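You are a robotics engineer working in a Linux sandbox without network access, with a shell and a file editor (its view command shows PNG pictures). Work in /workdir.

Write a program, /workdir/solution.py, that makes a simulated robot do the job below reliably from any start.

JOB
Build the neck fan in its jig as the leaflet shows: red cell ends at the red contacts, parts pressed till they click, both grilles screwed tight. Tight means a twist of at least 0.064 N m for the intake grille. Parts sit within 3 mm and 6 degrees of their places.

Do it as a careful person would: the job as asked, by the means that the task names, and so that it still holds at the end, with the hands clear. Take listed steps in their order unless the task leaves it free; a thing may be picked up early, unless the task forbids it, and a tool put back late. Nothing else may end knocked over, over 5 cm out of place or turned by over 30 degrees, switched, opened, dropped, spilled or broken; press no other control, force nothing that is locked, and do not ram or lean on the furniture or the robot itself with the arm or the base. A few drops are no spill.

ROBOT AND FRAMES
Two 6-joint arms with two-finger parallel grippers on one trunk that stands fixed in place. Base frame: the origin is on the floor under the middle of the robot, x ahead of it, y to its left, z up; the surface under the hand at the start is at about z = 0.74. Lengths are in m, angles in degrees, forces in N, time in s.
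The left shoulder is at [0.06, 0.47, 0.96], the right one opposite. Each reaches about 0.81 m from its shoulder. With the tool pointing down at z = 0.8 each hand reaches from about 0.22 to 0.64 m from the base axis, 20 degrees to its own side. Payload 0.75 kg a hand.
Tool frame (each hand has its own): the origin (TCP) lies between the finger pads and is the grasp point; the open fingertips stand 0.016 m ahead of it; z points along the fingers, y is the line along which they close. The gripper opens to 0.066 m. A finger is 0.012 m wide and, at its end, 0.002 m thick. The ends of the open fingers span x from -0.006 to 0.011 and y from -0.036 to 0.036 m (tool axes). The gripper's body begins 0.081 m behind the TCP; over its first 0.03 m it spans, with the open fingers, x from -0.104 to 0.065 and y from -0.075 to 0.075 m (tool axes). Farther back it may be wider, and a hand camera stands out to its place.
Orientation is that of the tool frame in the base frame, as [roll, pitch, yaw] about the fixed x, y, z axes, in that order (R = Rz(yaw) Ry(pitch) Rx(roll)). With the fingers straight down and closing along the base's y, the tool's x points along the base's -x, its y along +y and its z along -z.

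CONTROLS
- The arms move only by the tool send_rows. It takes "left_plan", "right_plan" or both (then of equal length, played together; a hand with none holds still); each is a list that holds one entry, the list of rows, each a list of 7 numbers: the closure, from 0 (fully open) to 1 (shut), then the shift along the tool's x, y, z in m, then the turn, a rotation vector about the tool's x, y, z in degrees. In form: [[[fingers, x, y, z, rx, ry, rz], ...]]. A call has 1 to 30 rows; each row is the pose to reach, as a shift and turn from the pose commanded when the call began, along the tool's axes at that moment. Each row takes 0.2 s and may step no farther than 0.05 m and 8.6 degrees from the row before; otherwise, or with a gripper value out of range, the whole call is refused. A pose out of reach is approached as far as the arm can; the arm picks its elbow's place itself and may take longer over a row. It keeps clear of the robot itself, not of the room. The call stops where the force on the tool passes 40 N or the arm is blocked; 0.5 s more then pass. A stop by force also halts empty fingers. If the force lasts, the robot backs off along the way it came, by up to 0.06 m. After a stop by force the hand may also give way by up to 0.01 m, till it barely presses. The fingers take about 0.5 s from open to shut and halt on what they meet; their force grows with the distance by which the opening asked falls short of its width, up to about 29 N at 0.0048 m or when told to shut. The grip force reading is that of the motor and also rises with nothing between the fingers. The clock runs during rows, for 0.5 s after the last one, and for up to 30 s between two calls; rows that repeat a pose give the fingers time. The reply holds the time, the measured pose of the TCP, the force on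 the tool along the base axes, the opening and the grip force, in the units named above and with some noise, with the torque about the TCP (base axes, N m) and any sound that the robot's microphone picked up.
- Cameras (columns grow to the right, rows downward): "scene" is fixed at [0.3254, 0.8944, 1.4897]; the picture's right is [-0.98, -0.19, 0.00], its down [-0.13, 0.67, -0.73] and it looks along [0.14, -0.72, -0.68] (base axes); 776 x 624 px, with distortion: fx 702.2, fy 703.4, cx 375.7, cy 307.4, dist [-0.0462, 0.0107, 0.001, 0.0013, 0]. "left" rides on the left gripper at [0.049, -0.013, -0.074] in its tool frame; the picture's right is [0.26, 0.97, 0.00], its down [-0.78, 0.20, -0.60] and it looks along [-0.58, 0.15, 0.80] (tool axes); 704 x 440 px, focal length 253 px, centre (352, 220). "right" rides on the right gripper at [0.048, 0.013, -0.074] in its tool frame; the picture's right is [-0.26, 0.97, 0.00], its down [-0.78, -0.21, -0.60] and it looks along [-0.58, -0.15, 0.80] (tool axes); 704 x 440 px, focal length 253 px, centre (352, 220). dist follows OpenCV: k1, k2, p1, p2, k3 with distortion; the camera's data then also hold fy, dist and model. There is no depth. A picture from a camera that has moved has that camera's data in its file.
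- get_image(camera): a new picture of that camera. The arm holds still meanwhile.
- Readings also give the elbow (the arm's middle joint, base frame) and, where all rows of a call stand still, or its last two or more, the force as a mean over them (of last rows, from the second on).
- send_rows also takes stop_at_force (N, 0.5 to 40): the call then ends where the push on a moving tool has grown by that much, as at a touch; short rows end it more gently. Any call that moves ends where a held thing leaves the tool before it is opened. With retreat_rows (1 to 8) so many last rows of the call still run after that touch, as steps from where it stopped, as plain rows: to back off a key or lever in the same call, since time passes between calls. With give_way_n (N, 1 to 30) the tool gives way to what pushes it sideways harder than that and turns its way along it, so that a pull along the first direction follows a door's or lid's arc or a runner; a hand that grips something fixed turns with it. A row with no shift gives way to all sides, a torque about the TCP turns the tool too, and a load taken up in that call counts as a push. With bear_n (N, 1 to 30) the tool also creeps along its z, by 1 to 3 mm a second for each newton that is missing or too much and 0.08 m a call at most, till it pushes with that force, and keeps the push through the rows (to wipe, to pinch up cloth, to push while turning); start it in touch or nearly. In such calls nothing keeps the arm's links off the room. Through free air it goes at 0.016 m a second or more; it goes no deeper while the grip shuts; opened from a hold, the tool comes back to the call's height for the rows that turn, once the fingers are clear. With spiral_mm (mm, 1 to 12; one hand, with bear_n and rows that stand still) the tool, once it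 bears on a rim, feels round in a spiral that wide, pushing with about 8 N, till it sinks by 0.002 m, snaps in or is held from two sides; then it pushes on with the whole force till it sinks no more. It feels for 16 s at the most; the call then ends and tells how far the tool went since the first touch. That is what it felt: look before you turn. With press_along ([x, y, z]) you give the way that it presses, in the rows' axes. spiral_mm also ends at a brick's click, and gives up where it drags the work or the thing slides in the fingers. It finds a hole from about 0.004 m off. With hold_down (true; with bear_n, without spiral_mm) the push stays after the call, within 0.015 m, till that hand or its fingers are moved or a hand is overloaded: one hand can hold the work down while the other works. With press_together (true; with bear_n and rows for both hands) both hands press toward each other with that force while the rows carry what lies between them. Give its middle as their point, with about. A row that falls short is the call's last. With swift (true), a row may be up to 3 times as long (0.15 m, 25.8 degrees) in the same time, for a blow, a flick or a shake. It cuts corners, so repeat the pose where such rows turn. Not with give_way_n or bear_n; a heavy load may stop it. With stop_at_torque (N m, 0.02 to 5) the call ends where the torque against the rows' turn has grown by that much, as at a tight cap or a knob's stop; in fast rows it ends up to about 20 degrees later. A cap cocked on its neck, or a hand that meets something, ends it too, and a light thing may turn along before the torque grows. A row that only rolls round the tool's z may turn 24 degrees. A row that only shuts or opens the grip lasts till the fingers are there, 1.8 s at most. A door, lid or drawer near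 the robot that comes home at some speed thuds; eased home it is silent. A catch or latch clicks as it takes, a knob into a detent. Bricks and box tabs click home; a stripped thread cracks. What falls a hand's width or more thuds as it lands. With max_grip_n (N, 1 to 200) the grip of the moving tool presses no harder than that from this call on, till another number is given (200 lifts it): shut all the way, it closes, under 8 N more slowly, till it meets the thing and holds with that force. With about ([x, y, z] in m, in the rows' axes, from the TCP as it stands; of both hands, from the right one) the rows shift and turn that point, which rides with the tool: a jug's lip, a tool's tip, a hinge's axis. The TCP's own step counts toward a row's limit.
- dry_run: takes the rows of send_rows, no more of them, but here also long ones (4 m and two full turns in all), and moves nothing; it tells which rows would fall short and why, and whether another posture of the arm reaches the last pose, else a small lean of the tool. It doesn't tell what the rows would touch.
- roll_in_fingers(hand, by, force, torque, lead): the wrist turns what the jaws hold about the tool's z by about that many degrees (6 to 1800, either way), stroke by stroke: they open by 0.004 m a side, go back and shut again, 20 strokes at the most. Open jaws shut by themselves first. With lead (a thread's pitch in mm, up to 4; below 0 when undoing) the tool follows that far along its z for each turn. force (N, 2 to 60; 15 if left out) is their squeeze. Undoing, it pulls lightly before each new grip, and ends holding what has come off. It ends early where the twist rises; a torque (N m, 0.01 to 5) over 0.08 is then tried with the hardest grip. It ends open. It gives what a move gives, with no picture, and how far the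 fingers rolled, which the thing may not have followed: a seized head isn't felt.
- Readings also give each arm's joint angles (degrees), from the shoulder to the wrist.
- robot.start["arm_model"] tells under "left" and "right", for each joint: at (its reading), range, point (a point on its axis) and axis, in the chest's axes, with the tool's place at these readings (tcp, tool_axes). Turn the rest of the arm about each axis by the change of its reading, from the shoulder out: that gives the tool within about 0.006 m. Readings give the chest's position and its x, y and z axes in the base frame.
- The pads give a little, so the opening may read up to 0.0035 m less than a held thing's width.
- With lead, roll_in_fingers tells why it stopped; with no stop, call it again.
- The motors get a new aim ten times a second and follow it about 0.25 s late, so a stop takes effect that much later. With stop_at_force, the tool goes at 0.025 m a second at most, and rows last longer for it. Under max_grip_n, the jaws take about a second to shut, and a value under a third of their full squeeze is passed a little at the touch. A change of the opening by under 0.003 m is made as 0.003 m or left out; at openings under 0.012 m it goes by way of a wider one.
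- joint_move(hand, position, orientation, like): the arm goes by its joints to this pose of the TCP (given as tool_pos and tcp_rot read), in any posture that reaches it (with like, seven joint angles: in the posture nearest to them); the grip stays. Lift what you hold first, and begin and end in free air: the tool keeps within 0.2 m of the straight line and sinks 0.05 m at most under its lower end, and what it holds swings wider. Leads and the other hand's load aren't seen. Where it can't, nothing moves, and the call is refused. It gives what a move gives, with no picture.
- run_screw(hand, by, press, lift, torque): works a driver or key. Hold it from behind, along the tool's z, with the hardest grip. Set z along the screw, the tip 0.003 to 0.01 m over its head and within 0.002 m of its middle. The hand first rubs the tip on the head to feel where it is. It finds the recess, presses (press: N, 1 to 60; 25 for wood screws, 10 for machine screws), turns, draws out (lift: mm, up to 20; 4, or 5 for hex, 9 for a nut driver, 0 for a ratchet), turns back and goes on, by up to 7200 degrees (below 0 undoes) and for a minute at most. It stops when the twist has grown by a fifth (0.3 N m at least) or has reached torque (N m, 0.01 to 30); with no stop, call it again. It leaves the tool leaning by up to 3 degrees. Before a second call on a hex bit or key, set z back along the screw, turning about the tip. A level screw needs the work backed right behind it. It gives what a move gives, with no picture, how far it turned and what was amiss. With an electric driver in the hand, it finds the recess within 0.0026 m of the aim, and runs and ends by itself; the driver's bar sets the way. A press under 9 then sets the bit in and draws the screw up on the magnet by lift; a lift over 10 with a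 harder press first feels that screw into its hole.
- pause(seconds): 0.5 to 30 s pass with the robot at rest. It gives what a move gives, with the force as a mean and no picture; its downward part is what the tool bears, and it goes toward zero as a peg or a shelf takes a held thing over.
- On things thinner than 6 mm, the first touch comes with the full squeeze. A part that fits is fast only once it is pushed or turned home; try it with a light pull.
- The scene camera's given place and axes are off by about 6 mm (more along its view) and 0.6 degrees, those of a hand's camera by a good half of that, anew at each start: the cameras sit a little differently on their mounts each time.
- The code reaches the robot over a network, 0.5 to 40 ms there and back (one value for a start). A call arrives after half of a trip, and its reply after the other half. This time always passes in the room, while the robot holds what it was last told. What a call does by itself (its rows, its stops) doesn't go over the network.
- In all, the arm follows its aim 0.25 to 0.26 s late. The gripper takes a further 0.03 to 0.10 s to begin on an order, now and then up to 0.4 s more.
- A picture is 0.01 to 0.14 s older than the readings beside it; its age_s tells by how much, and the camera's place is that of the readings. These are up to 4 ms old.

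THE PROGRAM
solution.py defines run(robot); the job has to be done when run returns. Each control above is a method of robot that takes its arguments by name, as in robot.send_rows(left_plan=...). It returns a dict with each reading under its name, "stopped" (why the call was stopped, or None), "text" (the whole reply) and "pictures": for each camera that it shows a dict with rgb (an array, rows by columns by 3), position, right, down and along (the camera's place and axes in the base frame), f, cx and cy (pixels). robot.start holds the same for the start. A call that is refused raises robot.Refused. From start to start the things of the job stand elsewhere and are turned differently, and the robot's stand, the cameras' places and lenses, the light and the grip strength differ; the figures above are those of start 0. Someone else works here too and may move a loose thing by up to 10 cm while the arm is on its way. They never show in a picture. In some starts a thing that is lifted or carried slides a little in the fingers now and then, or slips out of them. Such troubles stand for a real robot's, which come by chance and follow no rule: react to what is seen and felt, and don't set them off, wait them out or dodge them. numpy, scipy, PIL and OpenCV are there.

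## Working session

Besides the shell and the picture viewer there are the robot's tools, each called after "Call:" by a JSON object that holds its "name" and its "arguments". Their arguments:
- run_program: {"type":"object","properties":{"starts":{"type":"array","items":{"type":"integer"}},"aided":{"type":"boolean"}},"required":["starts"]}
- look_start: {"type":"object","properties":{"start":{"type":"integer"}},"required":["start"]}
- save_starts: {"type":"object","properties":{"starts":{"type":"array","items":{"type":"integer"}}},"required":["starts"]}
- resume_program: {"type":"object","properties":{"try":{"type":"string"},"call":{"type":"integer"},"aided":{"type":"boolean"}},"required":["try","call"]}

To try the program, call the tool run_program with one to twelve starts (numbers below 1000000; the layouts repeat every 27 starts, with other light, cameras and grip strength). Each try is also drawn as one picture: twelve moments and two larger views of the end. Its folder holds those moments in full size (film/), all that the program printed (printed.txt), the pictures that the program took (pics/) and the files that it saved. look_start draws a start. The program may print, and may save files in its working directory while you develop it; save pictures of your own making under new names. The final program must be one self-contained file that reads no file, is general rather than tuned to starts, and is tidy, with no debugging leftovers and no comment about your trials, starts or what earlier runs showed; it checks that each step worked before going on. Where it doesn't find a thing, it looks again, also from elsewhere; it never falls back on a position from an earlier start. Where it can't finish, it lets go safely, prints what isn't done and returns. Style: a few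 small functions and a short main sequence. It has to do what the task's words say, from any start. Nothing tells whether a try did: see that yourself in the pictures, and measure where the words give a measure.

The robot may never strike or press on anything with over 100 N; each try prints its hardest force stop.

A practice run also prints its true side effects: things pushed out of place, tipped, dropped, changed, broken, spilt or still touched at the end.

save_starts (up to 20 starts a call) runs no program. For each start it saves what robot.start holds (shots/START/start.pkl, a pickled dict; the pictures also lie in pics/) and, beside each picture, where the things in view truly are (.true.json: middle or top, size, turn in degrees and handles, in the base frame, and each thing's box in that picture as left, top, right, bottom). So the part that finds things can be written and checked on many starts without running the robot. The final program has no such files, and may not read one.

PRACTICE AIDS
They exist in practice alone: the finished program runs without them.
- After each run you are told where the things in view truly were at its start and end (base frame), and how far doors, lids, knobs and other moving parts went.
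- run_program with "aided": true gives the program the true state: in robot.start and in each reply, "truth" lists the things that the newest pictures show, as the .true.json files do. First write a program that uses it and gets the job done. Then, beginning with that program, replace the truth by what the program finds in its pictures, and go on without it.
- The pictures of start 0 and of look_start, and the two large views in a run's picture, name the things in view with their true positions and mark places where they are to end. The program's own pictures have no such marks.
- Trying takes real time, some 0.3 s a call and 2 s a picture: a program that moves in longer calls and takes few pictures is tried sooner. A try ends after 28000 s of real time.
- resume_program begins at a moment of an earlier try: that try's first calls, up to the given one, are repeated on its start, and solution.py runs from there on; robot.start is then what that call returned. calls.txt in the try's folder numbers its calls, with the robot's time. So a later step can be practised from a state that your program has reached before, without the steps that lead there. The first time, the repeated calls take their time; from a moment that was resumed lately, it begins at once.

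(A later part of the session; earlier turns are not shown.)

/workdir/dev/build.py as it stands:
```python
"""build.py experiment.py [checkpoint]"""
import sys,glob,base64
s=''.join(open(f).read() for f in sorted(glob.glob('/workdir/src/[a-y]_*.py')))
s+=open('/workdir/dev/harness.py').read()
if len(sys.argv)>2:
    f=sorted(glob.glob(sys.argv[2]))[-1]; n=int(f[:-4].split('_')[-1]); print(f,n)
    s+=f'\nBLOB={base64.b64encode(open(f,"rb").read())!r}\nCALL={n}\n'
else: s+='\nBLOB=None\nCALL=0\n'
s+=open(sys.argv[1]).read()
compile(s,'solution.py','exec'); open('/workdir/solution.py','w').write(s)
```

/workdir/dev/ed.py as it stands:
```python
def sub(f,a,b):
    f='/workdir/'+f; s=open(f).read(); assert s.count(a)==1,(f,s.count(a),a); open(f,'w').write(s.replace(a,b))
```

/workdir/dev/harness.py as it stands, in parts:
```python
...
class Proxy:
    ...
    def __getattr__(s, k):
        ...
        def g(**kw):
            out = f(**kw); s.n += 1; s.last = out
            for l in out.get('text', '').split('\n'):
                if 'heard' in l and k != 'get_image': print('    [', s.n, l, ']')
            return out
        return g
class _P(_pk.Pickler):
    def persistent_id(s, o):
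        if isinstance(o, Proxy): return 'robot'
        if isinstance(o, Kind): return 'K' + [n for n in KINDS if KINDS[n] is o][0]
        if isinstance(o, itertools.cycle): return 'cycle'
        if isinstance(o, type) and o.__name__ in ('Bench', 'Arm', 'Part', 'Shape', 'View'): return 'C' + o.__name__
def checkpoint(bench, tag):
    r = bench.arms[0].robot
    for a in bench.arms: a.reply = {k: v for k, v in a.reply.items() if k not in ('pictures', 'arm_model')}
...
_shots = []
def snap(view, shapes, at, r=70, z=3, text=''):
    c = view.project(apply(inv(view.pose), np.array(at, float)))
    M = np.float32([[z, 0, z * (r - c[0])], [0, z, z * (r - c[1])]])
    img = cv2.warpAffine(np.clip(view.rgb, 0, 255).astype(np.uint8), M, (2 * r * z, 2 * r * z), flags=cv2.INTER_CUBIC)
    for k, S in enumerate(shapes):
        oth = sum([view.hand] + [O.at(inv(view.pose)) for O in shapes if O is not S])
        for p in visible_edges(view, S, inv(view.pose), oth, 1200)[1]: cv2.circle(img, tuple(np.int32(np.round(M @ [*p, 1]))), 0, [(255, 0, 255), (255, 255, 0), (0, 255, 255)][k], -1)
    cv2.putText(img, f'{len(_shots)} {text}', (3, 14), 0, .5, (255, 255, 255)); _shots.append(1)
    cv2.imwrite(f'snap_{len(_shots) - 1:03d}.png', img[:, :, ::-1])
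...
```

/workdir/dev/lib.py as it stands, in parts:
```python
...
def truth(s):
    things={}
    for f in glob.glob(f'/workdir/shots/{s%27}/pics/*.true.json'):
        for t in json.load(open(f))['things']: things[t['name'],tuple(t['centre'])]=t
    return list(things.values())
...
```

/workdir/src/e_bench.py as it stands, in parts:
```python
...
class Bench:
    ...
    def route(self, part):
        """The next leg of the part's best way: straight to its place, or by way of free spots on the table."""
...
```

```bash
cd /workdir; cat runs/038_start29/printed.txt | cut -c1-260
```

```text
found motor [ 133.18 -176.61   -0.5     0.  ] [np.float64(0.5)]
found motor [ -67.28 -282.02   -1.17    0.  ] [np.float64(0.48)]
found impeller [ -45.58 -202.93    0.52   -0.  ] [np.float64(0.72)]
found impeller [  41.23 -276.16   -0.67   -0.  ] [np.float64(0.66)]
found cell [-58.31 275.7   14.18  -1.59] [np.float64(0.59)]
found cell [-59.56 231.65  14.14  -1.74] [np.float64(0.59)]
found switch board [-104.81 -348.91   10.04   -7.45] [np.float64(0.46)]
found charge board [ -8.98 178.32   0.01 -45.79] [np.float64(0.51)]
found socket cover [ 82.92 189.52  -0.61   0.33] [np.float64(0.81)]
found button cover [ 37.67 381.67  -0.75 -28.37] [np.float64(0.79)]
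found grille [ 118.61 -236.21   -0.31    0.  ] [np.float64(0.51)]
found grille [ -32.21 -389.39   -0.49   -0.  ] [np.float64(0.52)]
found pad [ 224.56 -315.9     0.41  -11.67] [np.float64(0.75)]
found button [-89.13 -87.32  -0.24   0.  ] [np.float64(0.73)]
CK 00 58
== motor right to [-125.    0.] from [ 133.18 -176.61   -0.5 ] lean 7.88 8.0 width 22.3 t 44.5
  sight 0.85 0.73 [ 0.39  0.57 -1.41  0.07 -0.3   0.  ]
   lower 11.77 1.4/9.5/0 0.5/5.9/1 1.0/3.4/0 2.1/-1.8/0 drag 1.7
  sight 0.8 0.74 [-0.32  0.03  0.99  0.24 -0.39  0.  ]
   lower 0.5 1.5/8.1/-0 1.8/5.1/0 0.8/2.9/-1 2.6/2.6/-0 0.9/1.9/-1 0.8/1.4/-0 1.5/-0.6/0 2.7/-3.6/0 0.6/-3.5/1 drag 1.7
  closed 20.5 22.3 33.1
  load 0.58 [-0.55 -0.01  0.34  0.23 -0.52 -1.25] wide 0.58 [-0.87 -0.09  0.87  0.31 -1.04 -4.89] 20.5
   lower -8 4.1/7.1/1 1.7/7.0/2 1.6/7.0/6 drag 2.2
  down [-123.59    0.65   -0.98    0.51   -0.24  134.57] [ -3.  -10.    8.5]
CK 00 95
== motor left FINAL [ 0. 66.] from [-123.59    0.65    0.  ] lean 8.0 8.0 width 22.3 t 85.7
  sight 0.88 0.7 [ 0.52  2.6  -1.34  0.08  0.11 -0.  ]
   lower 11.75 0.7/10.0/-0 1.6/6.1/0 0.8/3.2/1 1.5/1.9/1 0.8/0.8/-0 0.5/0.6/-0 drag 1.5
  sight 0.85 0.67 [-0.48 -0.06  0.88 -0.13 -0.21 -0.  ]
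   lower 0.5 0.4/10.6/0 2.6/5.7/-1 0.9/3.8/0 1.4/2.5/0 2.8/-2.1/-0 1.2/-2.3/-0 1.2/-2.3/0 1.1/-2.7/-0 1.0/-2.7/-2 drag 1.5
  closed 20.9 22.3 32.4
  load 0.75 [ 0.1  -0.64 -0.09 -0.09 -0.41  0.06] wide 0.75 [ 0.12 -0.66 -0.15  0.   -0.46  0.27] 20.9
  shell 0.6 [ 0.21  0.79  0.41  0.13  0.06 -0.06] [0.13 0.15 0.42]
   lower 37 0.3/10.3/0 0.5/7.7/0 2.0/5.8/1 0.6/1.8/0 0.7/0.9/-0 1.3/0.9/0 1.6/-0.8/0 drag 1.1
  load 0.76 [ 0.11 -0.65 -0.04 -0.04 -0.41  0.09] wide 0.76 [ 0.12 -0.66 -0.08  0.04 -0.44  0.29] 20.9
  shell 0.54 [ 0.11  0.84  0.28  0.17  0.01 -0.07] [0.11 0.1  0.3 ]
   lower 31.5 1.6/4.8/0 1.3/2.8/0 1.3/0.6/-1 1.9/0.2/-1 0.2/0.5/-1 drag 1.1
   lower 17 0.9/10.5/-1 1.6/9.4/0 1.8/4.7/0 0.3/1.7/0 0.1/0.8/-0 0.7/0.1/-0 drag 1.1
  load 0.78 [ 0.16 -0.67 -0.08  0.09 -0.16  0.26] wide 0.77 [ 0.21 -0.73 -0.14  0.27 -0.22  2.09] 20.9
  shell 0.49 [-0.4   1.36  0.23 -0.13  0.05 -0.  ] [0.1  0.09 0.22]
   lower 11.5 1.4/6.1/-0 1.4/1.7/0 0.7/1.7/-0 1.1/1.2/0 1.1/0.1/-0 0.7/0.0/-0 drag 1.1
   lower -5 3.6/14.1/7 drag 1.1
  touch [ 1.92 -3.05  9.07] [ 1.4 -0.6  7.7]
  spiral [ 1.72 -2.37 -0.46] [ 0.1 -1.2  3.7]
    [ 156 heard: snap ]
  press 0.1/0.2/3/3 0.0/0.2/1/4 0.1/0.1/2/5 0.0/-0.1/0/10 0.0/-0.2/2/10 0.3/-1.1/1/12 True
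CK 01 161
== motor right FINAL [  0. -66.] from [ -67.28 -282.02   -1.17] lean 7.96 8.0 width 22.3 t 141.8
  sight 0.88 0.71 [ 0.57  0.33 -1.21 -0.08  0.17  0.  ]
   lower 11.76 2.4/9.4/0 0.9/4.8/-1 1.0/2.8/0 0.4/0.8/0 drag 1.5
  sight 0.85 0.71 [-0.45  0.07  0.86  0.18 -0.24  0.  ]
   lower 0.5 0.7/11.0/-0 0.7/7.9/0 2.1/6.2/0 1.0/3.6/0 0.9/0.2/0 drag 2.0
  closed 20.5 22.3 33.1
  load 0.7 [ 0.19  0.06 -0.61  0.53  0.38 -0.01] wide 0.7 [ 0.28  0.08 -0.78  0.61  0.58 -0.02] 20.5
  shell 0.42 [ 0.35  0.87  0.79 -0.23  0.39 -0.42] [0.11 0.11 0.34]
   lower 37 3.4/11.3/0 2.1/10.7/-0 1.0/8.2/-0 1.2/6.5/0 1.6/1.5/0 1.2/0.3/-0 drag 1.5
  load 0.69 [ 0.21  0.11 -0.63  0.18  0.58 -0.08] wide 0.69 [ 0.29  0.07 -0.79  0.14  0.65 -2.21] 20.5
  shell 0.42 [ 0.35  0.97  0.75 -0.03  0.41 -0.4 ] [0.12 0.09 0.29]
   lower 31.5 1.2/6.1/-0 2.5/1.1/-1 0.3/1.1/-2 1.4/1.3/-1 0.6/-2.2/-1 drag 1.3
   lower 17 0.6/12.3/-1 0.2/12.2/0 0.9/12.1/-1 2.1/5.3/0 1.9/4.7/-0 1.3/-0.3/-0 drag 0.7
  load 0.72 [ 0.18  0.08 -0.58  0.46  0.42  0.23] wide 0.72 [ 0.23  0.12 -0.69  0.51  0.52  1.14] 20.5
  shell 0.37 [ 0.39  0.79  0.48  0.21  0.66 -0.4 ] [0.16 0.13 0.46]
   lower 11.5 1.1/5.6/-0 1.0/2.5/0 1.8/2.5/2 0.8/1.9/1 0.9/1.8/1 1.3/1.1/1 1.1/0.9/2 0.5/0.7/1 drag 0.4
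   lower -5 0.8/13.0/9 drag 0.4
  touch [0.14 0.81 7.97] [2.4 2.3 9.3]
  spiral [-0.5  -0.3  -0.05] [0.1 0.  3.9]
    [ 217 heard: snap ]
  press 1.0/0.4/6/2 0.7/0.1/3/4 0.6/-0.0/4/7 0.5/-0.1/1/8 0.8/-0.2/3/13 0.7/-0.2/1/14 0.6/-1.0/1/15 True
CK 02 222
== impeller right to [-125.    0.] from [ -45.58 -202.93    0.52] lean 0.05 0.0 width 44.2 t 297.5
  sight 0.75 0.96 [-0.2   0.72 -1.07  0.08  0.01  0.  ]
   lower 14.65 1.9/8.4/0 1.0/5.8/0 0.6/2.4/1 0.4/0.7/0 drag 1.8
  sight 0.74 0.94 [ 0.37  0.17 -0.05 -0.25  0.32  0.  ]
   lower 0.5 1.3/9.6/0 0.8/7.1/-0 0.9/4.7/0 0.9/1.6/0 1.5/0.4/-0 1.5/0.4/1 1.0/0.7/-1 drag 1.4
  closed 42.8 44.2 33.1
  load 0.68 [ 0.39  0.38 -0.2  -0.33 -0.22  1.81] wide 0.52 [ -1.82  -0.26  -0.26  12.62 -47.9   -2.64] 42.8
   lower -8 2.1/8.2/1 0.7/8.0/2 1.9/7.9/6 drag 2.6
  down [-124.39    1.9    -0.06    0.56    0.21    0.23] [-0.9 -3.   8.6]
CK 02 258
== impeller left FINAL [ 0. 66.] from [-124.39    1.9     0.  ] lean 0.0 0.0 width 44.2 t 221.8
  sight 0.76 0.92 [-0.3  -0.6  -0.12  0.07  0.03  0.  ]
   lower 14.63 3.7/11.1/-0 1.3/8.1/0 1.6/3.5/0 0.8/0.6/0 drag 1.1
  sight 0.75 0.88 [ 0.16 -0.72 -0.38 -0.34  0.08  0.  ]
   lower 0.5 0.5/11.5/0 0.6/8.6/0 0.5/5.5/-0 1.1/1.6/0 1.0/1.0/-0 0.9/-0.1/-0 drag 1.6
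  closed 41.4 44.2 33.1
  load 0.61 [ 0.94  0.52 -0.29  0.06 -0.94  0.36] wide 0.61 [ 1.04  0.53 -0.42  0.03 -0.75 -1.91] 41.0
  shell 0.87 [-0.37  0.45  0.58  0.2   0.14 -0.02] [0.14 0.16 0.45]
   lower 27 2.3/11.2/0 1.3/8.5/1 0.8/5.7/0 0.8/2.7/1 1.9/-0.7/0 drag 1.5
  load 0.6 [ 0.58  0.55  0.27 -0.36 -1.8   0.55] wide 0.61 [ 0.52  0.58  0.35 -0.59 -1.96  0.94] 41.0
  shell 0.84 [-0.57  0.16  0.59  0.07  0.14  0.06] [0.11 0.12 0.33]
   lower 21.5 1.7/4.4/0 1.0/2.4/-0 0.8/0.1/0 0.7/-0.5/0 2.2/-0.6/-1 1.2/-0.6/-1 0.2/-0.7/-1 drag 1.5
   lower -5 1.6/22.3/9 drag 1.5
  touch [ 0.93 -1.27 17.34] [-3.   3.8 10.7]
    [ 298 heard: snap ]
  spiral [ 1.22 -0.8  -1.58] [-0.9 -0.8  1.9]
  press True
CK 03 302
== impeller right FINAL [  0. -66.] from [  41.23 -276.16   -0.67] lean 0.39 0.0 width 44.2 t 355.8
  sight 0.76 0.95 [ 1.23  2.57 -0.3   0.17 -0.37 -0.  ]
   lower 14.65 1.6/10.6/2 1.9/7.0/0 0.7/5.3/0 0.3/1.0/-0 0.8/-0.2/-0 drag 1.9
  sight 0.76 0.93 [-0.69 -0.3   0.16 -0.14  0.27 -0.  ]
   lower 0.5 0.3/13.7/0 1.3/10.6/-0 1.2/7.8/0 1.9/5.5/0 0.7/2.0/1 1.6/1.1/-0 2.1/-0.6/0 0.5/-0.5/-1 drag 1.9
  closed 41.0 44.2 33.1
  load 0.33 [ 0.08 -0.04  0.5   0.04  2.26  0.83] wide 0.39 [-1.44  0.05 -2.29 -0.74 -8.69 -1.49] 41.0
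  shell 0.76 [ 0.57 -0.08  0.01 -0.2   0.03 -0.1 ] [0.09 0.11 0.2 ]
   lower 27 0.4/7.2/-0 0.3/6.2/0 1.8/6.1/-1 1.5/1.0/-0 1.2/0.9/1 0.7/-0.8/0 drag 0.4
  load 0.46 [-0.76 -0.07 -0.08 -1.23 -3.41  0.6 ] wide 0.46 [  0.35   0.88  -1.9    1.97 -31.46  -1.21] 41.0
  shell 0.75 [ 0.06 -0.79  0.19 -0.2   0.15 -0.  ] [0.09 0.08 0.14]
   lower 21.5 0.7/5.1/0 1.0/2.9/1 2.5/2.7/1 0.7/1.1/1 0.6/0.9/1 1.5/0.7/0 1.7/-1.2/0 1.0/-1.9/-1 1.3/-1.8/0 1.1/-1.8/-0 0.6/-1.8/-0 drag 1.0
   lower -5 0.9/9.8/0 1.8/6.9/0 1.2/6.3/1 1.5/6.2/4 1.8/5.4/6 drag 1.6
  touch [0.65 1.68 0.38] [-0.5  0.   7.9]
    [ 356 heard: snap ]
  press 0.3/-0.2/8/9 0.4/-0.3/6/10 0.1/-1.4/2/16 True
CK 04 361
== cell left FINAL [67.9 66. ] from [-58.31 275.7   14.18] lean 0.12 0.0 width 18.2 t 415.4
  sight 0.77 0.84 [-0.46  0.33 -0.47  0.07  0.44 -0.04]
   lower 20.42 0.4/10.1/1 0.4/7.5/0 0.7/4.3/-0 0.8/1.1/-0 0.4/0.0/1 drag 1.7
  sight 0.74 0.74 [-0.17 -0.19  1.14  0.    0.02  0.16]
   lower 0.5 1.4/11.4/0 1.0/8.6/0 1.2/5.6/1 1.1/2.2/-0 1.2/0.5/0 0.7/-0.1/-0 drag 1.9
  closed 16.9 18.2 32.7
cell: it slipped out of the fingers
CK 04 386
  relocate []
  relocate []
cell: it was not found
CK 04 416
  relocate []
  relocate []
found cell [-58.1  232.78   9.48  -1.71] [np.float64(0.62)]
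found switch board [-104.58 -347.66    9.81   -6.62] [np.float64(0.47)]
found charge board [ -6.93 180.32   0.13 -45.59] [np.float64(0.47)]
found button cover [ 39.01 380.78  -0.79 -28.34] [np.float64(0.81)]
found grille [ 118.24 -236.81   -0.24   -0.  ] [np.float64(0.51)]
found grille [ -32.32 -389.83   -0.77    0.  ] [np.float64(0.54)]
found pad [ 224.04 -316.72    0.18  -11.73] [np.float64(0.71)]
found button [-88.97 -89.12  -0.12  -0.  ] [np.float64(0.59)]
== cell left FINAL [67.9 66. ] from [-58.1  232.78   9.48] lean 0.25 0.0 width 18.2 t 582.9
  sight 0.77 0.83 [-1.47 -0.84  3.34  0.06 -0.02  0.09]
   lower 20.25 3.3/9.2/-1 1.4/6.7/0 1.4/3.9/0 0.7/1.0/-0 2.0/0.4/1 drag 1.9
  sight 0.73 0.73 [-0.97 -0.08  1.65 -0.    0.25 -0.  ]
   lower 0.5 1.1/11.2/-0 0.8/7.1/0 1.0/3.7/0 0.5/1.1/0 0.4/0.8/-1 0.4/0.7/-0 drag 1.9
  closed 16.9 18.2 33.3
cell: it slipped out of the fingers
CK 04 478
  relocate [(np.float64(0.61), array([-62.06, 233.44,  10.4 ]))]
== cell left FINAL [67.9 66. ] from [-62.06 233.44  10.4 ] lean 0.57 0.0 width 18.2 t 675.1
  sight 0.79 0.84 [-0.78  0.45  2.16 -0.03  0.24  0.24]
   lower 20.29 1.9/9.9/0 1.6/7.4/0 1.4/3.8/0 1.6/-0.0/-0 drag 1.6
  sight 0.75 0.73 [-0.84 -0.06  1.83 -0.02  0.53 -0.06]
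   lower 0.5 1.8/10.6/-0 1.9/9.1/1 0.8/6.0/0 1.9/1.4/-0 0.6/1.2/-0 0.2/1.1/0 0.5/0.5/1 drag 1.3
  closed 16.9 18.2 33.1
  load 0.58 [ 0.3  -0.44  0.63 -0.04  1.67  0.03] wide 0.5 [ 3.14 -0.83 -1.51 -0.54  0.01  0.23] 16.9
  shell 0.67 [ 0.89 -0.02  0.58  0.17 -0.1  -0.1 ] [0.11 0.07 0.23]
   lower 19 2.4/10.0/0 2.4/5.3/-0 0.5/3.6/0 1.3/2.7/2 1.7/2.7/4 1.8/2.6/5 drag 1.0
  load 0.52 [ 0.12 -0.77  0.79 -0.25  1.24 -0.27] wide 0.5 [ 5.34 -1.77 -3.55 -0.71 -4.    1.05] 16.9
  shell 0.58 [ 0.61 -0.07  0.34 -0.04 -0.06 -0.03] [0.08 0.06 0.16]
   lower 13.5 2.5/8.5/5 drag 1.0
   lower -5 2.5/27.0/5 drag 1.0
  touch [ 1.32 -2.1  21.99] [0.1 1.5 5.6]
  spiral [-4.08 -1.06 14.95] [ 0.5  0.2 -0.5]
  spiral [-1.66 -7.37  8.57] [-3.7 10.1 13.1]
  spiral [-1.79 -7.79  7.69] [-5.4  8.4 11.3]
  load 0.61 [-0.1  -0.48 -0.33 -0.16  4.28  0.04] wide 0.61 [ 0.25 -0.55 -0.83 -0.44  4.86  0.05] 16.9
  shell 0.7 [-0.28 -0.38  0.28  0.58 -0.1   0.06] [0.11 0.09 0.29]
   lower 19 3.3/9.0/0 3.4/3.6/0 1.9/0.8/-1 drag 0.8
  load 0.5 [-0.3  -0.47  0.3  -0.08  3.02  0.06] wide 0.47 [ 1.81 -0.37  0.42 -0.25 -1.75  0.8 ] 16.9
  shell 0.55 [-0.52 -0.62  0.4  -0.04  0.04  0.06] [0.08 0.06 0.16]
   lower 13.5 1.7/6.4/-1 2.1/4.7/-0 0.6/1.7/1 0.9/1.6/1 1.8/1.4/0 1.0/1.4/2 0.8/1.3/2 0.8/1.3/2 0.9/1.2/3 0.9/1.1/5 drag 0.8
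   lower -5 0.9/19.6/5 drag 0.8
  touch [ 0.45 -0.73 14.61] [-2.3  0.9  6.2]
  spiral [-0.65 -6.19  8.66] [1.  0.3 1.6]
  spiral [ 0.03 -6.85  7.18] [-3.   6.   8.2]
  load 0.51 [ 0.41 -0.35 -1.12 -0.11  2.81  0.25] wide 0.48 [ 2.6  -1.56 -6.64 -0.51 10.69 -2.07] 16.9
  shell 0.69 [-0.24  0.23  0.34  0.42 -0.06  0.28] [0.11 0.09 0.29]
   lower 19 1.8/11.5/0 0.3/7.7/-1 0.6/4.7/1 0.6/0.9/1 1.0/-0.7/-1 drag 1.3
  load 0.52 [-0.87 -0.34 -0.03 -0.02  3.11  0.58] wide 0.43 [ 3.6  -0.17 -1.13 -0.02 -5.83  0.79] 16.9
  shell 0.54 [ 0.03  0.1   0.46 -0.08  0.09  0.22] [0.08 0.06 0.16]
   lower 13.5 1.2/4.4/-1 1.9/3.8/-1 1.2/2.2/1 1.3/2.1/3 0.6/2.1/4 0.8/2.0/6 drag 1.7
   lower -5 0.8/20.5/6 drag 1.7
  touch [ 0.4  -0.68 15.51] [-3.1  1.1  7.9]
  spiral [-0.52 -4.26 11.01] [ 1.4 -5.4  7.9]
  spiral [-4.57 -4.09  8.98] [ 1.1 -0.8  3. ]
cell: it does not go in
CK 04 565
  load 0.69 [-0.37 -0.19 -1.16 -0.14  3.94  1.27] wide 0.69 [-0.23 -0.22 -1.45 -0.36  4.25  1.23] 16.9
   lower -8 4.7/16.2/7 drag 2.05
cell: the spot for it is taken
CK 04 574
  load 0.68 [-0.35 -0.18 -1.44 -0.11  2.68  1.29] wide 0.68 [-0.17 -0.24 -1.77 -0.14  2.99  1.22] 16.9
   lower -8 1.0/15.2/11 drag 2.4
cell: the spot for it is taken
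CK 04 584
  load 0.67 [-0.34 -0.15 -1.5  -0.09  2.58  1.19] wide 0.68 [-0.17 -0.18 -1.85 -0.14  2.86  1.07] 16.9
   lower -8 0.3/14.1/13 drag 1.25
  down [-124.75  100.08   15.18   -0.07   -0.37  -90.19] [-2.3  4.1 14.4]
== cell left FINAL [67.9 66. ] from [-124.75  100.08    9.1 ] lean 12.0 0.0 width 18.2 t 941.8
  sight 0.8 0.91 [ 0.73 -1.25  0.67  0.09 -0.01  0.88]
   lower 20.06 3.0/10.7/0 0.6/6.6/1 0.3/4.4/0 0.7/1.8/0 0.4/0.1/-0 drag 1.6
  sight 0.79 0.91 [-0.02 -0.04 -0.18 -0.06  0.01  0.01]
   lower 0.5 3.2/12.8/4 3.1/12.4/7 drag 1.9
cell: the fingers met something on the way down
CK 04 612
== cell left FINAL [67.9 66. ] from [-124.04   98.78    9.6 ] lean 12.0 0.0 width 18.2 t 968.8
  sight 0.8 0.93 [ 0.3   0.11 -0.15  0.07 -0.01 -0.06]
   lower 20.07 0.8/10.2/-1 1.2/6.1/-0 1.7/2.4/0 0.7/1.9/1 0.4/0.2/0 drag 1.4
  sight 0.79 0.9 [-0.17 -0.25  0.25  0.01  0.    0.09]
   lower 0.5 0.7/12.7/6 drag 1.4
cell: the fingers met something on the way down
CK 04 630
== cell left FINAL [67.9 66. ] from [-123.91   98.62    9.7 ] lean 12.0 0.0 width 18.2 t 994.8
  sight 0.79 0.92 [ 0.1   0.07 -0.32  0.07  0.   -0.1 ]
   lower 20.12 0.6/9.3/-1 0.8/7.5/1 0.9/4.5/-2 1.9/0.8/0 0.9/0.0/-1 drag 1.7
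  sight 0.78 0.89 [-0.25  0.12  0.31 -0.11 -0.   -0.  ]
   lower 0.5 1.6/13.5/8 drag 1.7
cell: the fingers met something on the way down
CK 04 648
== cell left FINAL [67.9 66. ] from [-124.06   98.82    9.69] lean 12.0 0.0 width 18.2 t 1020.9
  sight 0.8 0.92 [-0.04  0.06 -0.21  0.09  0.   -0.01]
   lower 20.11 0.8/10.5/-0 0.6/7.8/0 0.8/4.6/0 2.2/0.7/-0 drag 1.5
  sight 0.77 0.9 [ 0.14 -0.02  0.17 -0.08  0.02  0.12]
   lower 0.5 3.0/12.9/10 drag 1.5
cell: the fingers met something on the way down
Stopped: the cell could not be fitted.
Not done: cell, cell, switch board, charge board, socket cover, button cover, grille, grille, pad, button
wall 1240 cpu 197
```

View /workdir/runs/038_start29/film.png

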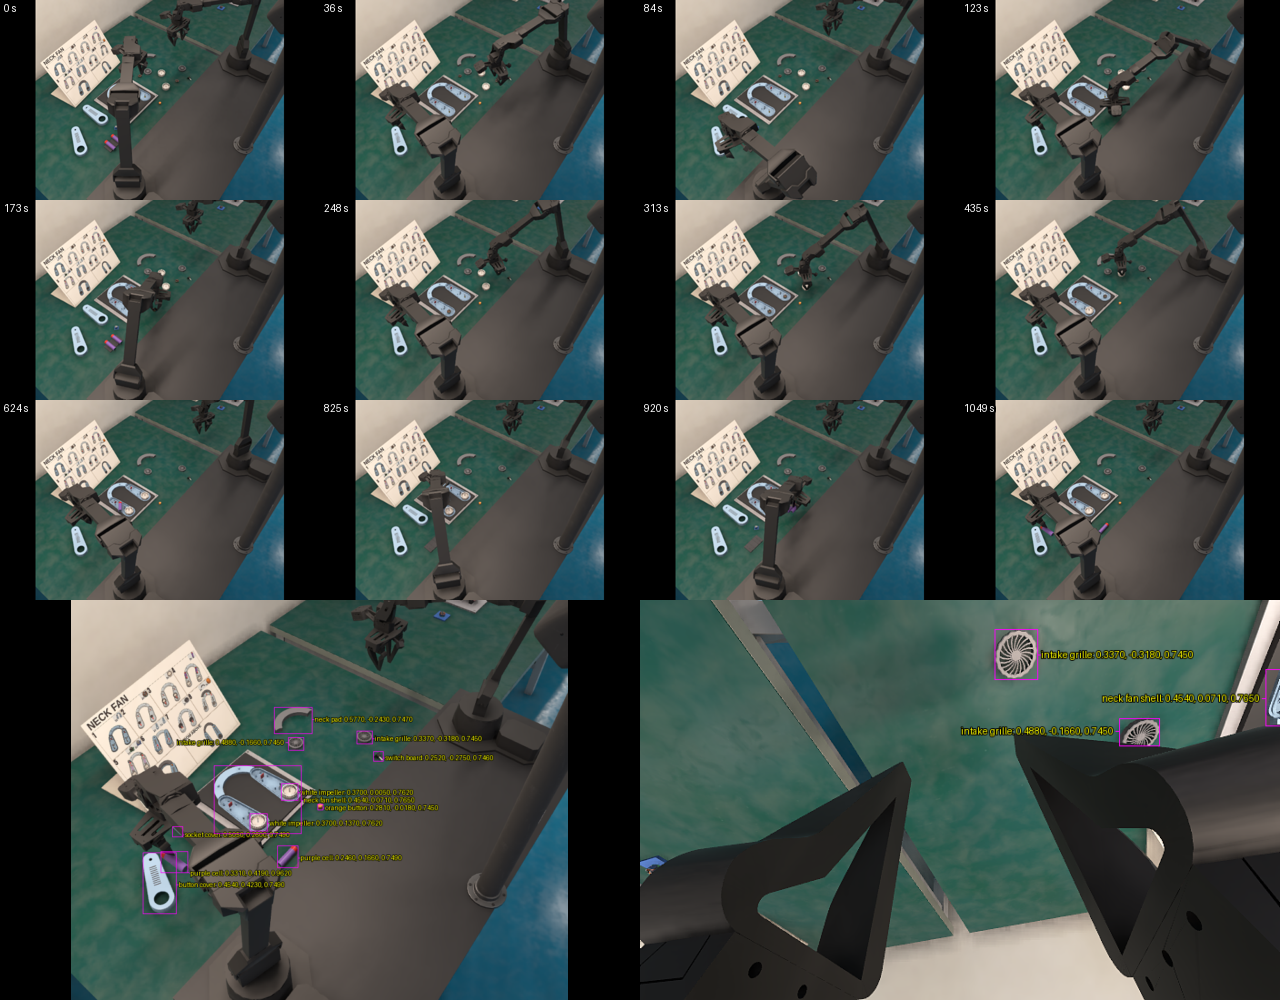

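```bash
cd /workdir; sed -n '378,392p' runs/038_start29/calls.txt | cut -c1-400; ls runs/038_start29/pics | grep left | sed -n '1,200p' | tr '\n' ' '; ls runs/038_start29/film
```

```text
378 508.1 s send_rows
379 509.0 s send_rows
380 509.9 s send_rows
381 510.8 s send_rows
382 512.1 s send_rows
383 513.6 s send_rows
384 515.7 s send_rows
385 521.8 s send_rows
386 523.8 s joint_move
387 525.1 s joint_move
388 525.1 s get_image
389 526.3 s joint_move
390 526.3 s get_image
391 527.9 s joint_move
392 527.9 s get_image
000_left.json 000_left.png 003_left.json 003_left.png 005_left.json 005_left.png 008_left.json 008_left.png 011_left.json 011_left.png 016_left.json 016_left.png 019_left.json 019_left.png 055_left.json 055_left.png 058_left.json 058_left.png 060_left.json 060_left.png 062_left.json 062_left.png 064_left.json 064_left.png 067_left.json 067_left.png 118_left.json 118_left.png 129_left.json 129_left.png 146_left.json 146_left.png 154_left.json 154_left.png 166_left.json 166_left.png 297_left.json 297_left.png 304_left.json 304_left.png 318_left.json 318_left.png 326_left.json 326_left.png 406_left.json 406_left.png 414_left.json 414_left.png 429_left.json 429_left.png 431_left.json 431_left.png 433_left.json 433_left.png 435_left.json 435_left.png 437_left.json 437_left.png 439_left.json 439_left.png 441_left.json 441_left.png 443_left.json 443_left.png 462_left.json 462_left.png 464_left.json 464_left.png 466_left.json 466_left.png 468_left.json 468_left.png 470_left.json 470_left.png 472_left.json 472_left.png 474_left.json 474_left.png 476_left.json 476_left.png 503_left.json 503_left.png 511_left.json 511_left.png 529_left.json 529_left.png 532_left.json 532_left.png 539_left.json 539_left.png 554_left.json 554_left.png 563_left.json 563_left.png 572_left.json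 572_left.png 578_left.json 578_left.png 595_left.json 595_left.png 604_left.json 604_left.png 621_left.json 621_left.png 631_left.json 631_left.png 641_left.json 641_left.png 652_left.json 652_left.png 660_left.json 660_left.png 672_left.json 672_left.png 680_left.json 680_left.png 690_left.json 690_left.png 698_left.json 698_left.png 709_left.json 709_left.png 716_left.json 716_left.png 00_0s.png
01_36s.png
02_84s.png
03_123s.png
04_173s.png
05_248s.png
06_313s.png
07_435s.png
08_624s.png
09_825s.png
10_920s.png
11_1049s.png
```

```bash
cd /workdir; mkdir -p v; python - <<'E'
import cv2,numpy as np
ims=[cv2.imread(f'runs/038_start29/pics/{n}_left.png') for n in ('414','429','511','539')]
cv2.imwrite('v/a.png',np.vstack([np.hstack(ims[:2]),np.hstack(ims[2:])]))
E
cat runs/038_start29/pics/429_left.json | head -c 800
```

```text
{"position": [0.3738, 0.1861, 0.9651], "right": [0.4321, 0.9, 0.0582], "down": [0.7258, -0.3852, 0.57], "along": [0.5354, -0.204, -0.8196], "f": 253.0, "cx": 352.0, "cy": 220.0, "age_s": 0.042}
```

View /workdir/v/a.png

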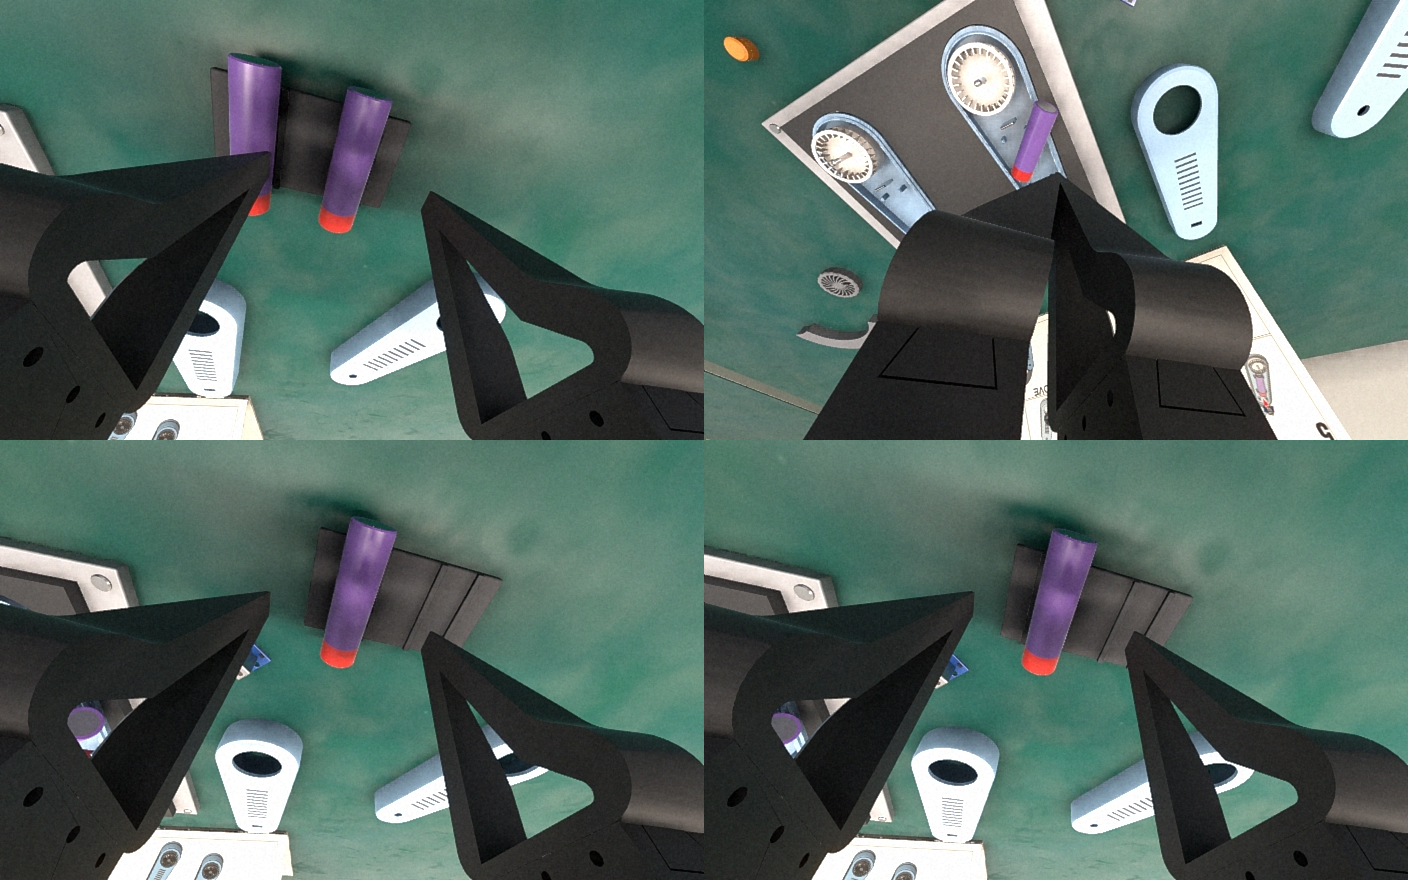

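```bash
cd /workdir; ls -ld --time-style=full-iso runs/*/printed.txt | awk '{print $7,$9}' | cut -c1-8,19-; sed -n '470,482p' runs/038_start29/calls.txt; head -3 runs/038_start29/calls.txt; grep -h wall runs/*/printed.txt
```

```text
15:41:58 runs/003_start0/printed.txt
15:46:36 runs/004_start8/printed.txt
15:49:57 runs/005_start8/printed.txt
16:00:22 runs/006_start17/printed.txt
16:01:38 runs/007_start17/printed.txt
16:18:54 runs/008_start1/printed.txt
16:28:29 runs/009_start0/printed.txt
16:28:32 runs/009_start11/printed.txt
16:28:31 runs/009_start13/printed.txt
16:28:56 runs/009_start22/printed.txt
16:28:31 runs/009_start3/printed.txt
16:28:54 runs/009_start5/printed.txt
16:48:38 runs/010_start2/printed.txt
16:51:35 runs/011_start2/printed.txt
16:53:29 runs/012_start2/printed.txt
16:54:43 runs/013_start2/printed.txt
17:00:19 runs/014_start2/printed.txt
17:02:10 runs/015_start2/printed.txt
17:05:17 runs/016_start2/printed.txt
17:08:40 runs/017_start2/printed.txt
17:15:01 runs/018_start2/printed.txt
17:22:00 runs/019_start2/printed.txt
17:24:28 runs/020_start2/printed.txt
17:27:29 runs/021_start2/printed.txt
17:31:06 runs/022_start2/printed.txt
17:34:10 runs/023_start2/printed.txt
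17:36:07 runs/024_start2/printed.txt
17:41:26 runs/025_start2/printed.txt
17:49:49 runs/026_start2/printed.txt
17:58:05 runs/027_start2/printed.txt
18:02:54 runs/028_start2/printed.txt
18:11:31 runs/029_start2/printed.txt
18:21:09 runs/030_start2/printed.txt
18:41:41 runs/031_start2/printed.txt
19:06:59 runs/032_start2/printed.txt
19:16:19 runs/033_start2/printed.txt
19:21:21 runs/034_start2/printed.txt
19:37:53 runs/035_start2/printed.txt
19:42:32 runs/036_start2/printed.txt
19:49:18 runs/037_start2/printed.txt
20:34:03 runs/038_start29/printed.txt
470 651.5 s send_rows
471 652.4 s send_rows
472 653.3 s send_rows
473 654.2 s send_rows
474 655.1 s send_rows
475 656.4 s send_rows
476 657.9 s send_rows
477 660.0 s send_rows
478 663.0 s send_rows
479 664.3 s send_rows
480 665.8 s send_rows
481 667.9 s send_rows
482 673.8 s send_rows
1 1.7 s joint_move
2 2.9 s joint_move
3 2.9 s get_image
wall 1240 cpu 197
```

```bash
cd /workdir/dev; python - <<'E'
from ed import sub
sub('/workdir/dev/harness.py',"""            for l in out.get('text', '').split('\\n'):
                if 'heard' in l and k != 'get_image': print('    [', s.n, l, ']')
""","""            for l in out.get('text', '').split('\\n'):
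                if 'heard' in l and k != 'get_image': print('    [', s.n, l, ']')
            if out.get('stopped') and 'stop_at_torque' not in kw and 'spiral_mm' not in kw: print('    [', s.n, 'STOPPED', str(out['stopped'])[:200], ']')
            with open('replies.txt', 'a') as fh:
                fh.write(f"#{s.n} {k} {[(a, b) for a, b in kw.items() if 'plan' not in a and a != 'like']} " + out.get('text', '').replace('\\n', ' | ') + '\\n')
            if k == 'get_image':
                with open('truth.txt', 'a') as fh: fh.write(repr((s.n, kw['camera'], out.get('truth'))) + '\\n')
""")
sub('/workdir/dev/harness.py',"cv2.putText(img, f'{len(_shots)} {text}', (3, 14), 0, .5, (255, 255, 255)); _shots.append(1)","cv2.putText(img, f'{len(_shots)} {text}', (3, 14), 0, .5, (255, 255, 255)); print('    snap', len(_shots)); _shots.append(1)")
E
python build.py empty.py; cat t6.py; cat lib.py
```

```text
from lib import *
def bench_of(s):
    T=truth(s); sh=[t for t in T if 'shell' in t['name']][0]; o=np.array(sh['centre'])*1000-[83.5,0,0]
    b=Bench(Fake); stand=shift(-o[0],-o[1])
    for a in b.arms: a.stand=stand
    b.furniture=JIG+LEAFLET.at(pickle.load(open('/workdir/dev/leaflets.pkl','rb'))[s])+prism(oblong(300,1300,15),0,95,DARK).at(stand)
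    b.top=View({'rgb': np.zeros((350, 275, 3)), 'f': 2500, 'cx': 125, 'cy': 175}, shift(z=1e4) @ turn(0, 180), None); b.top.rgb[:,125-45:]=TABLE
    tp=true_parts(s)
    for n in KINDS:
        L=sorted([F for m,F in tp if m==n],key=lambda F:-F[1,3]); P=[p for p in b.parts if p.name==n]
        if len(L)<len(P): print(s,'missing',n); 
        for p,F in zip(P,L): p.pose=F@KINDS[n].rests[0]
    return b,o
if __name__=='__main__':
  for s in map(int,sys.argv[1:]):
    b,o=bench_of(s); t=time.time(); out=[]
    for p in b.parts:
        if p.pose is None: continue
        txt=p.name[:4]+':'
        for _ in range(5):
            try: arm,T,grip,w,target,final=b.route(p); sk=round(to_twist(inv(p.pose)@T)[5]) if p.name=='pad' else 0; T=T@grip; txt+=f'k{sk}' if sk else ''
            except Trouble as e:
                R=b.relief(without=p); k=LYING if lean(p.pose)>45 else p.kind
                pk=min(strain(a,p.pose@k.spins@g,w+PLAY,R).min() for a in b.arms for g,w in k.holds); pl=min(strain(a,p.goal@p.kind.spins@g,w+PLAY,R).min() for a in b.arms for g,w in p.kind.holds)
                txt+=f'FAIL[pick {pk:.1f} place {pl:.1f} at {to_twist(p.pose)[[0,1,5]].round()}]'; break
            txt+=("s" if w<6 else "")+f'{arm.side[0].upper()}{lean(T):.0f}/{lean(target@grip):.0f}'+(f'({b.cost:.1f})' if final else '>')
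            p.pose=target if final or lean(target)>45 else level(target)@p.kind.rests[-1]
            if final: break
        p.pose=p.goal; p.fitted=True; out.append(txt)
    print(s,o[:2],f'{time.time()-t:.0f}s',' '.join(out),flush=True)
import sys,pickle,json,glob,time
def log(*a): print(*a)
def snap(*a,**k): pass
for _f in sorted(glob.glob('/workdir/src/[a-y]_*.py')): exec(compile(open(_f).read(),_f,'exec'))
np.set_printoptions(precision=2, suppress=True, linewidth=170)
def sheet(ims,cols,path='/workdir/v/a.png'):
    h=max(i.shape[0] for i in ims); w=max(i.shape[1] for i in ims)
    M=np.zeros((h*-(-len(ims)//cols),w*cols,3),np.uint8)
    for k,i in enumerate(ims): M[(k//cols)*h:(k//cols)*h+i.shape[0],(k%cols)*w:(k%cols)*w+i.shape[1]]=i
    cv2.imwrite(path,M[:,:,::-1])
def truth(s):
    things={}
    for f in glob.glob(f'/workdir/shots/{s%27}/pics/*.true.json'):
        for t in json.load(open(f))['things']: things[t['name'],tuple(t['centre'])]=t
    return list(things.values())
def campose(p):
    T=shift(*(np.array(p['position'])*1000-[0,0,740])); T[:3,:3]=Rotation.from_matrix(np.c_[p['right'],p['down'],p['along']]).as_matrix(); return T
def overlay(img,view,shape,frame,col=(255,0,255),others=None,z=1):
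    T=inv(view.pose)@frame
    oth=sum(S for S in (view.hand, others and others.at(inv(view.pose))) if S)
    own,uv,n,c=visible_edges(view,shape,T,oth,1500)
    for p in uv: cv2.circle(img,tuple(np.int32((p+0.5)*z-0.5+0.5)),0,col,-1)
    return img
def mount_of(side,p,o):
    v=View(p,turn(0,180)@MOUNT[side],None)
    X,q,c=fit(v,finger_shape(o),turn(0,180),[3,3,3,.2,.2,.2],reaches=(30,10,4,3))
    return inv(X)@v.pose,q
class Fake:
    start={s+k:v for s in SIGN for k,v in {'_tool_pos':[.3,0,1],'_tcp_rot':[180,0,180],'_gripper_width':.066,'_force':[0,0,0],'_moment':[0,0,0]}.items()}; start['text']=''
NAMES={'blower motor':'motor','white impeller':'impeller','purple cell':'cell','intake grille':'grille','orange button':'button','neck pad':'pad'}
SHAPES={n:k.shape for n,k in KINDS.items()}
def true_parts(s):
    """name, frame on the table in the jig's frame"""
    T=truth(s); sh=[t for t in T if 'shell' in t['name']][0]; o=np.array(sh['centre'])*1000-[83.5,0,0]; out=[]
    for t in T:
        n=NAMES.get(t['name'],t['name']); c=np.array(t['centre'])*1000-o
        if n not in SHAPES: continue
        yaw=t.get('yaw_deg',t.get('yaw',t.get('turn',0)))
        F=shift(c[0],c[1])@turn(2,yaw+90)
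        if 'cover' in n: F=F@shift(-55)
        if n=='pad': F=F@shift(17.5)
        out.append((n,F))
    return out
def calibrated(s,log,verbose=False):
    sh=[t for t in truth(s) if 'shell' in t['name']][0]; o=np.array(sh['centre'])*1000-[83.5,0,0]; arms={}
    for side in SIGN:
        arm=Arm(Fake,side); L=[l[1:] for l in log if l[0]==side]; arm.stand=shift(-o[0],-o[1])
        arm.mount,q=mount_of(side,L[0][0],L[0][2])
        for k in (5,6,4,0,2):
            v=arm.view(*L[k])
            G=[np.eye(4)]+[P for sc,P in search(v,JIG+SHELL,360,covered(v,None),(0,0),60)][:1]
            X,q,c=max((fit(v,JIG+SHELL,P,[20,20,10,4,4,4],reaches=(20,10,4,3),count=800) for P in G),key=lambda r:r[1])
            if verbose: print(side,k,round(q,2),to_twist(X))
            if q>0.7: arm.learn(L[k][1],inv(X)@v.pose,c)
        arms[side]=arm
    return arms
def load_views(s):
    out=[]
    for d in pickle.load(open(f'/tmp/views{s}.pkl','rb')):
        v=View.__new__(View); v.__dict__=dict(d); v.hand=Shape(**d['hand']); out.append(v)
    return out
def zoom(view,shape,frame,r=40,z=4,others=None,draw=True,at=None):
    c=view.project(apply(inv(view.pose)@frame,shape.faces.reshape(-1,3).mean(0) if at is None else np.array(at,float)))
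    M=np.float32([[z,0,z*(r-c[0])],[0,z,z*(r-c[1])]]); img=cv2.warpAffine(np.clip(view.rgb,0,255).astype(np.uint8),M,(2*r*z,2*r*z),flags=cv2.INTER_CUBIC)
    if draw:
        oth=sum(S for S in (view.hand, others and others.at(inv(view.pose))) if S)
        own,uv,n,cc=visible_edges(view,shape,inv(view.pose)@frame,oth,1500)
        for p in uv: cv2.circle(img,tuple(np.int32(np.round(M@[*p,1]))),1,(255,0,255),-1)
    return imgTraceback (most recent call last):
  File "<stdin>", line 2, in <module>
  File "/workdir/dev/ed.py", line 2, in sub
    f='/workdir/'+f; s=open(f).read(); assert s.count(a)==1,(f,s.count(a),a); open(f,'w').write(s.replace(a,b))
                       ~~~~^^^
FileNotFoundError: [Errno 2] No such file or directory: '/workdir//workdir/dev/harness.py'
```

```bash
cd /workdir/dev; python - <<'E'
from ed import sub
sub('dev/harness.py',"""            for l in out.get('text', '').split('\\n'):
                if 'heard' in l and k != 'get_image': print('    [', s.n, l, ']')
""","""            for l in out.get('text', '').split('\\n'):
                if 'heard' in l and k != 'get_image': print('    [', s.n, l, ']')
            if out.get('stopped') and 'stop_at_torque' not in kw and 'spiral_mm' not in kw: print('    [', s.n, 'STOPPED', str(out['stopped'])[:200], ']')
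            with open('replies.txt', 'a') as fh:
                fh.write(f"#{s.n} {k} {[(a, b) for a, b in kw.items() if 'plan' not in a and a != 'like']} " + out.get('text', '').replace('\\n', ' | ') + '\\n')
            if k == 'get_image':
                with open('truth.txt', 'a') as fh: fh.write(repr((s.n, kw['camera'], out.get('truth'))) + '\\n')
""")
sub('dev/harness.py',"cv2.putText(img, f'{len(_shots)} {text}', (3, 14), 0, .5, (255, 255, 255)); _shots.append(1)","cv2.putText(img, f'{len(_shots)} {text}', (3, 14), 0, .5, (255, 255, 255)); print('    snap', len(_shots)); _shots.append(1)")
sub('dev/t6.py',"try: arm,T,grip,w,target,final=b.route(p);","p.lost=False\n            try: arm,T,grip,w,target,final=b.route(p);")
E
python build.py empty.py; python - <<'E'
import sys; sys.path.insert(0,'/workdir/dev')
from lib import *
for t in truth(1): print({k:v for k,v in t.items() if k not in('box',)})
E
```

```text
{'name': 'blower motor', 'centre': [0.322, 0.085, 0.745], 'size': [0.022, 0.022, 0.01], 'yaw': 175.0, 'tilt': 0, 'foot_top_z': [0.74, 0.75]}
{'name': 'white impeller', 'centre': [0.417, -0.359, 0.749], 'size': [0.044, 0.044, 0.019], 'yaw': -112.0, 'tilt': 0, 'foot_top_z': [0.74, 0.758]}
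{'name': 'purple cell', 'centre': [0.329, 0.203, 0.754], 'size': [0.018, 0.065, 0.018], 'yaw': -108.0, 'tilt': 8, 'foot_top_z': [0.744, 0.765]}
{'name': 'charge board', 'centre': [0.329, -0.01, 0.748], 'size': [0.023, 0.019, 0.016], 'yaw': 19.0, 'tilt': 0, 'foot_top_z': [0.74, 0.756]}
{'name': 'socket cover', 'centre': [0.585, 0.24, 0.749], 'size': [0.062, 0.171, 0.019], 'yaw': -87.0, 'tilt': 0, 'foot_top_z': [0.74, 0.759]}
{'name': 'intake grille', 'centre': [0.476, -0.173, 0.745], 'size': [0.048, 0.048, 0.01], 'yaw': 127.0, 'tilt': 0, 'foot_top_z': [0.74, 0.75]}
{'name': 'blower motor', 'centre': [0.365, -0.134, 0.745], 'size': [0.022, 0.022, 0.01], 'yaw': 153.0, 'tilt': 0, 'foot_top_z': [0.74, 0.75]}
{'name': 'white impeller', 'centre': [0.343, -0.323, 0.749], 'size': [0.044, 0.044, 0.019], 'yaw': 1.0, 'tilt': 0, 'foot_top_z': [0.74, 0.758]}
{'name': 'purple cell', 'centre': [0.315, 0.161, 0.754], 'size': [0.018, 0.065, 0.018], 'yaw': -108.0, 'tilt': 8, 'foot_top_z': [0.744, 0.765]}
{'name': 'switch board', 'centre': [0.434, 0.158, 0.746], 'size': [0.023, 0.019, 0.026], 'yaw': 83.0, 'tilt': 108, 'foot_top_z': [0.733, 0.759]}
{'name': 'button cover', 'centre': [0.476, 0.399, 0.749], 'size': [0.062, 0.171, 0.019], 'yaw': -33.0, 'tilt': 0, 'foot_top_z': [0.74, 0.759]}
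{'name': 'intake grille', 'centre': [0.458, -0.28, 0.745], 'size': [0.048, 0.048, 0.01], 'yaw': -88.0, 'tilt': 0, 'foot_top_z': [0.74, 0.75]}
{'name': 'orange button', 'centre': [0.267, -0.139, 0.745], 'size': [0.014, 0.014, 0.01], 'yaw': 65.0, 'tilt': 0, 'foot_top_z': [0.74, 0.75]}
{'name': 'neck pad', 'centre': [0.582, -0.286, 0.747], 'size': [0.148, 0.059, 0.014], 'yaw': -81.0, 'tilt': 0, 'foot_top_z': [0.74, 0.754]}
{'name': 'cell cradle', 'centre': [0.322, 0.183, 0.744], 'size': [0.088, 0.048, 0.008], 'yaw': -108.0, 'tilt': 0, 'foot_top_z': [0.74, 0.747]}
{'name': 'neck fan shell', 'centre': [0.503, 0.02, 0.765], 'size': [0.194, 0.229, 0.034], 'yaw': -90.0, 'tilt': 0, 'foot_top_z': [0.748, 0.782]}
```

Call:
{"name": "look_start", "arguments": {"start": 1}}

```text
t: 0.0
left_tool_pos: [0.3294, 0.1295, 1.0399]
left_tcp_rot: [179.0, -0.8, 179.8]
left_force: [-0.5, -0.6, 1.1]
left_moment: [0.01, 0.0, 0.02]
left_gripper_width: 0.0661
left_finger_force: 0.1
left_joint angles: [51.6, 15.7, 0.0, 73.0, 0.0, 92.6, 51.4]
left_elbow: [0.1456, 0.3611, 1.2331]
right_tool_pos: [0.3093, -0.1713, 1.0526]
right_tcp_rot: [-179.4, -0.6, -179.8]
right_force: [0.7, 0.5, 0.1]
right_moment: [-0.04, -0.01, -0.01]
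right_gripper_width: 0.0661
right_finger_force: 0.0
right_joint angles: [50.1, 6.3, 0.0, 83.5, 0.1, 91.1, 49.8]
right_elbow: [0.1189, -0.3991, 1.2522]
chest position: [0.0001, -0.0, 0.96]
chest axes: [[1.0, -0.0002, 0.0], [0.0002, 1.0, 0.0], [0.0, 0.0, 1.0]]
pictures: runs/039_start1/pics/000_scene.png, runs/039_start1/pics/000_right.png, runs/039_start1/pics/000_left.png
```

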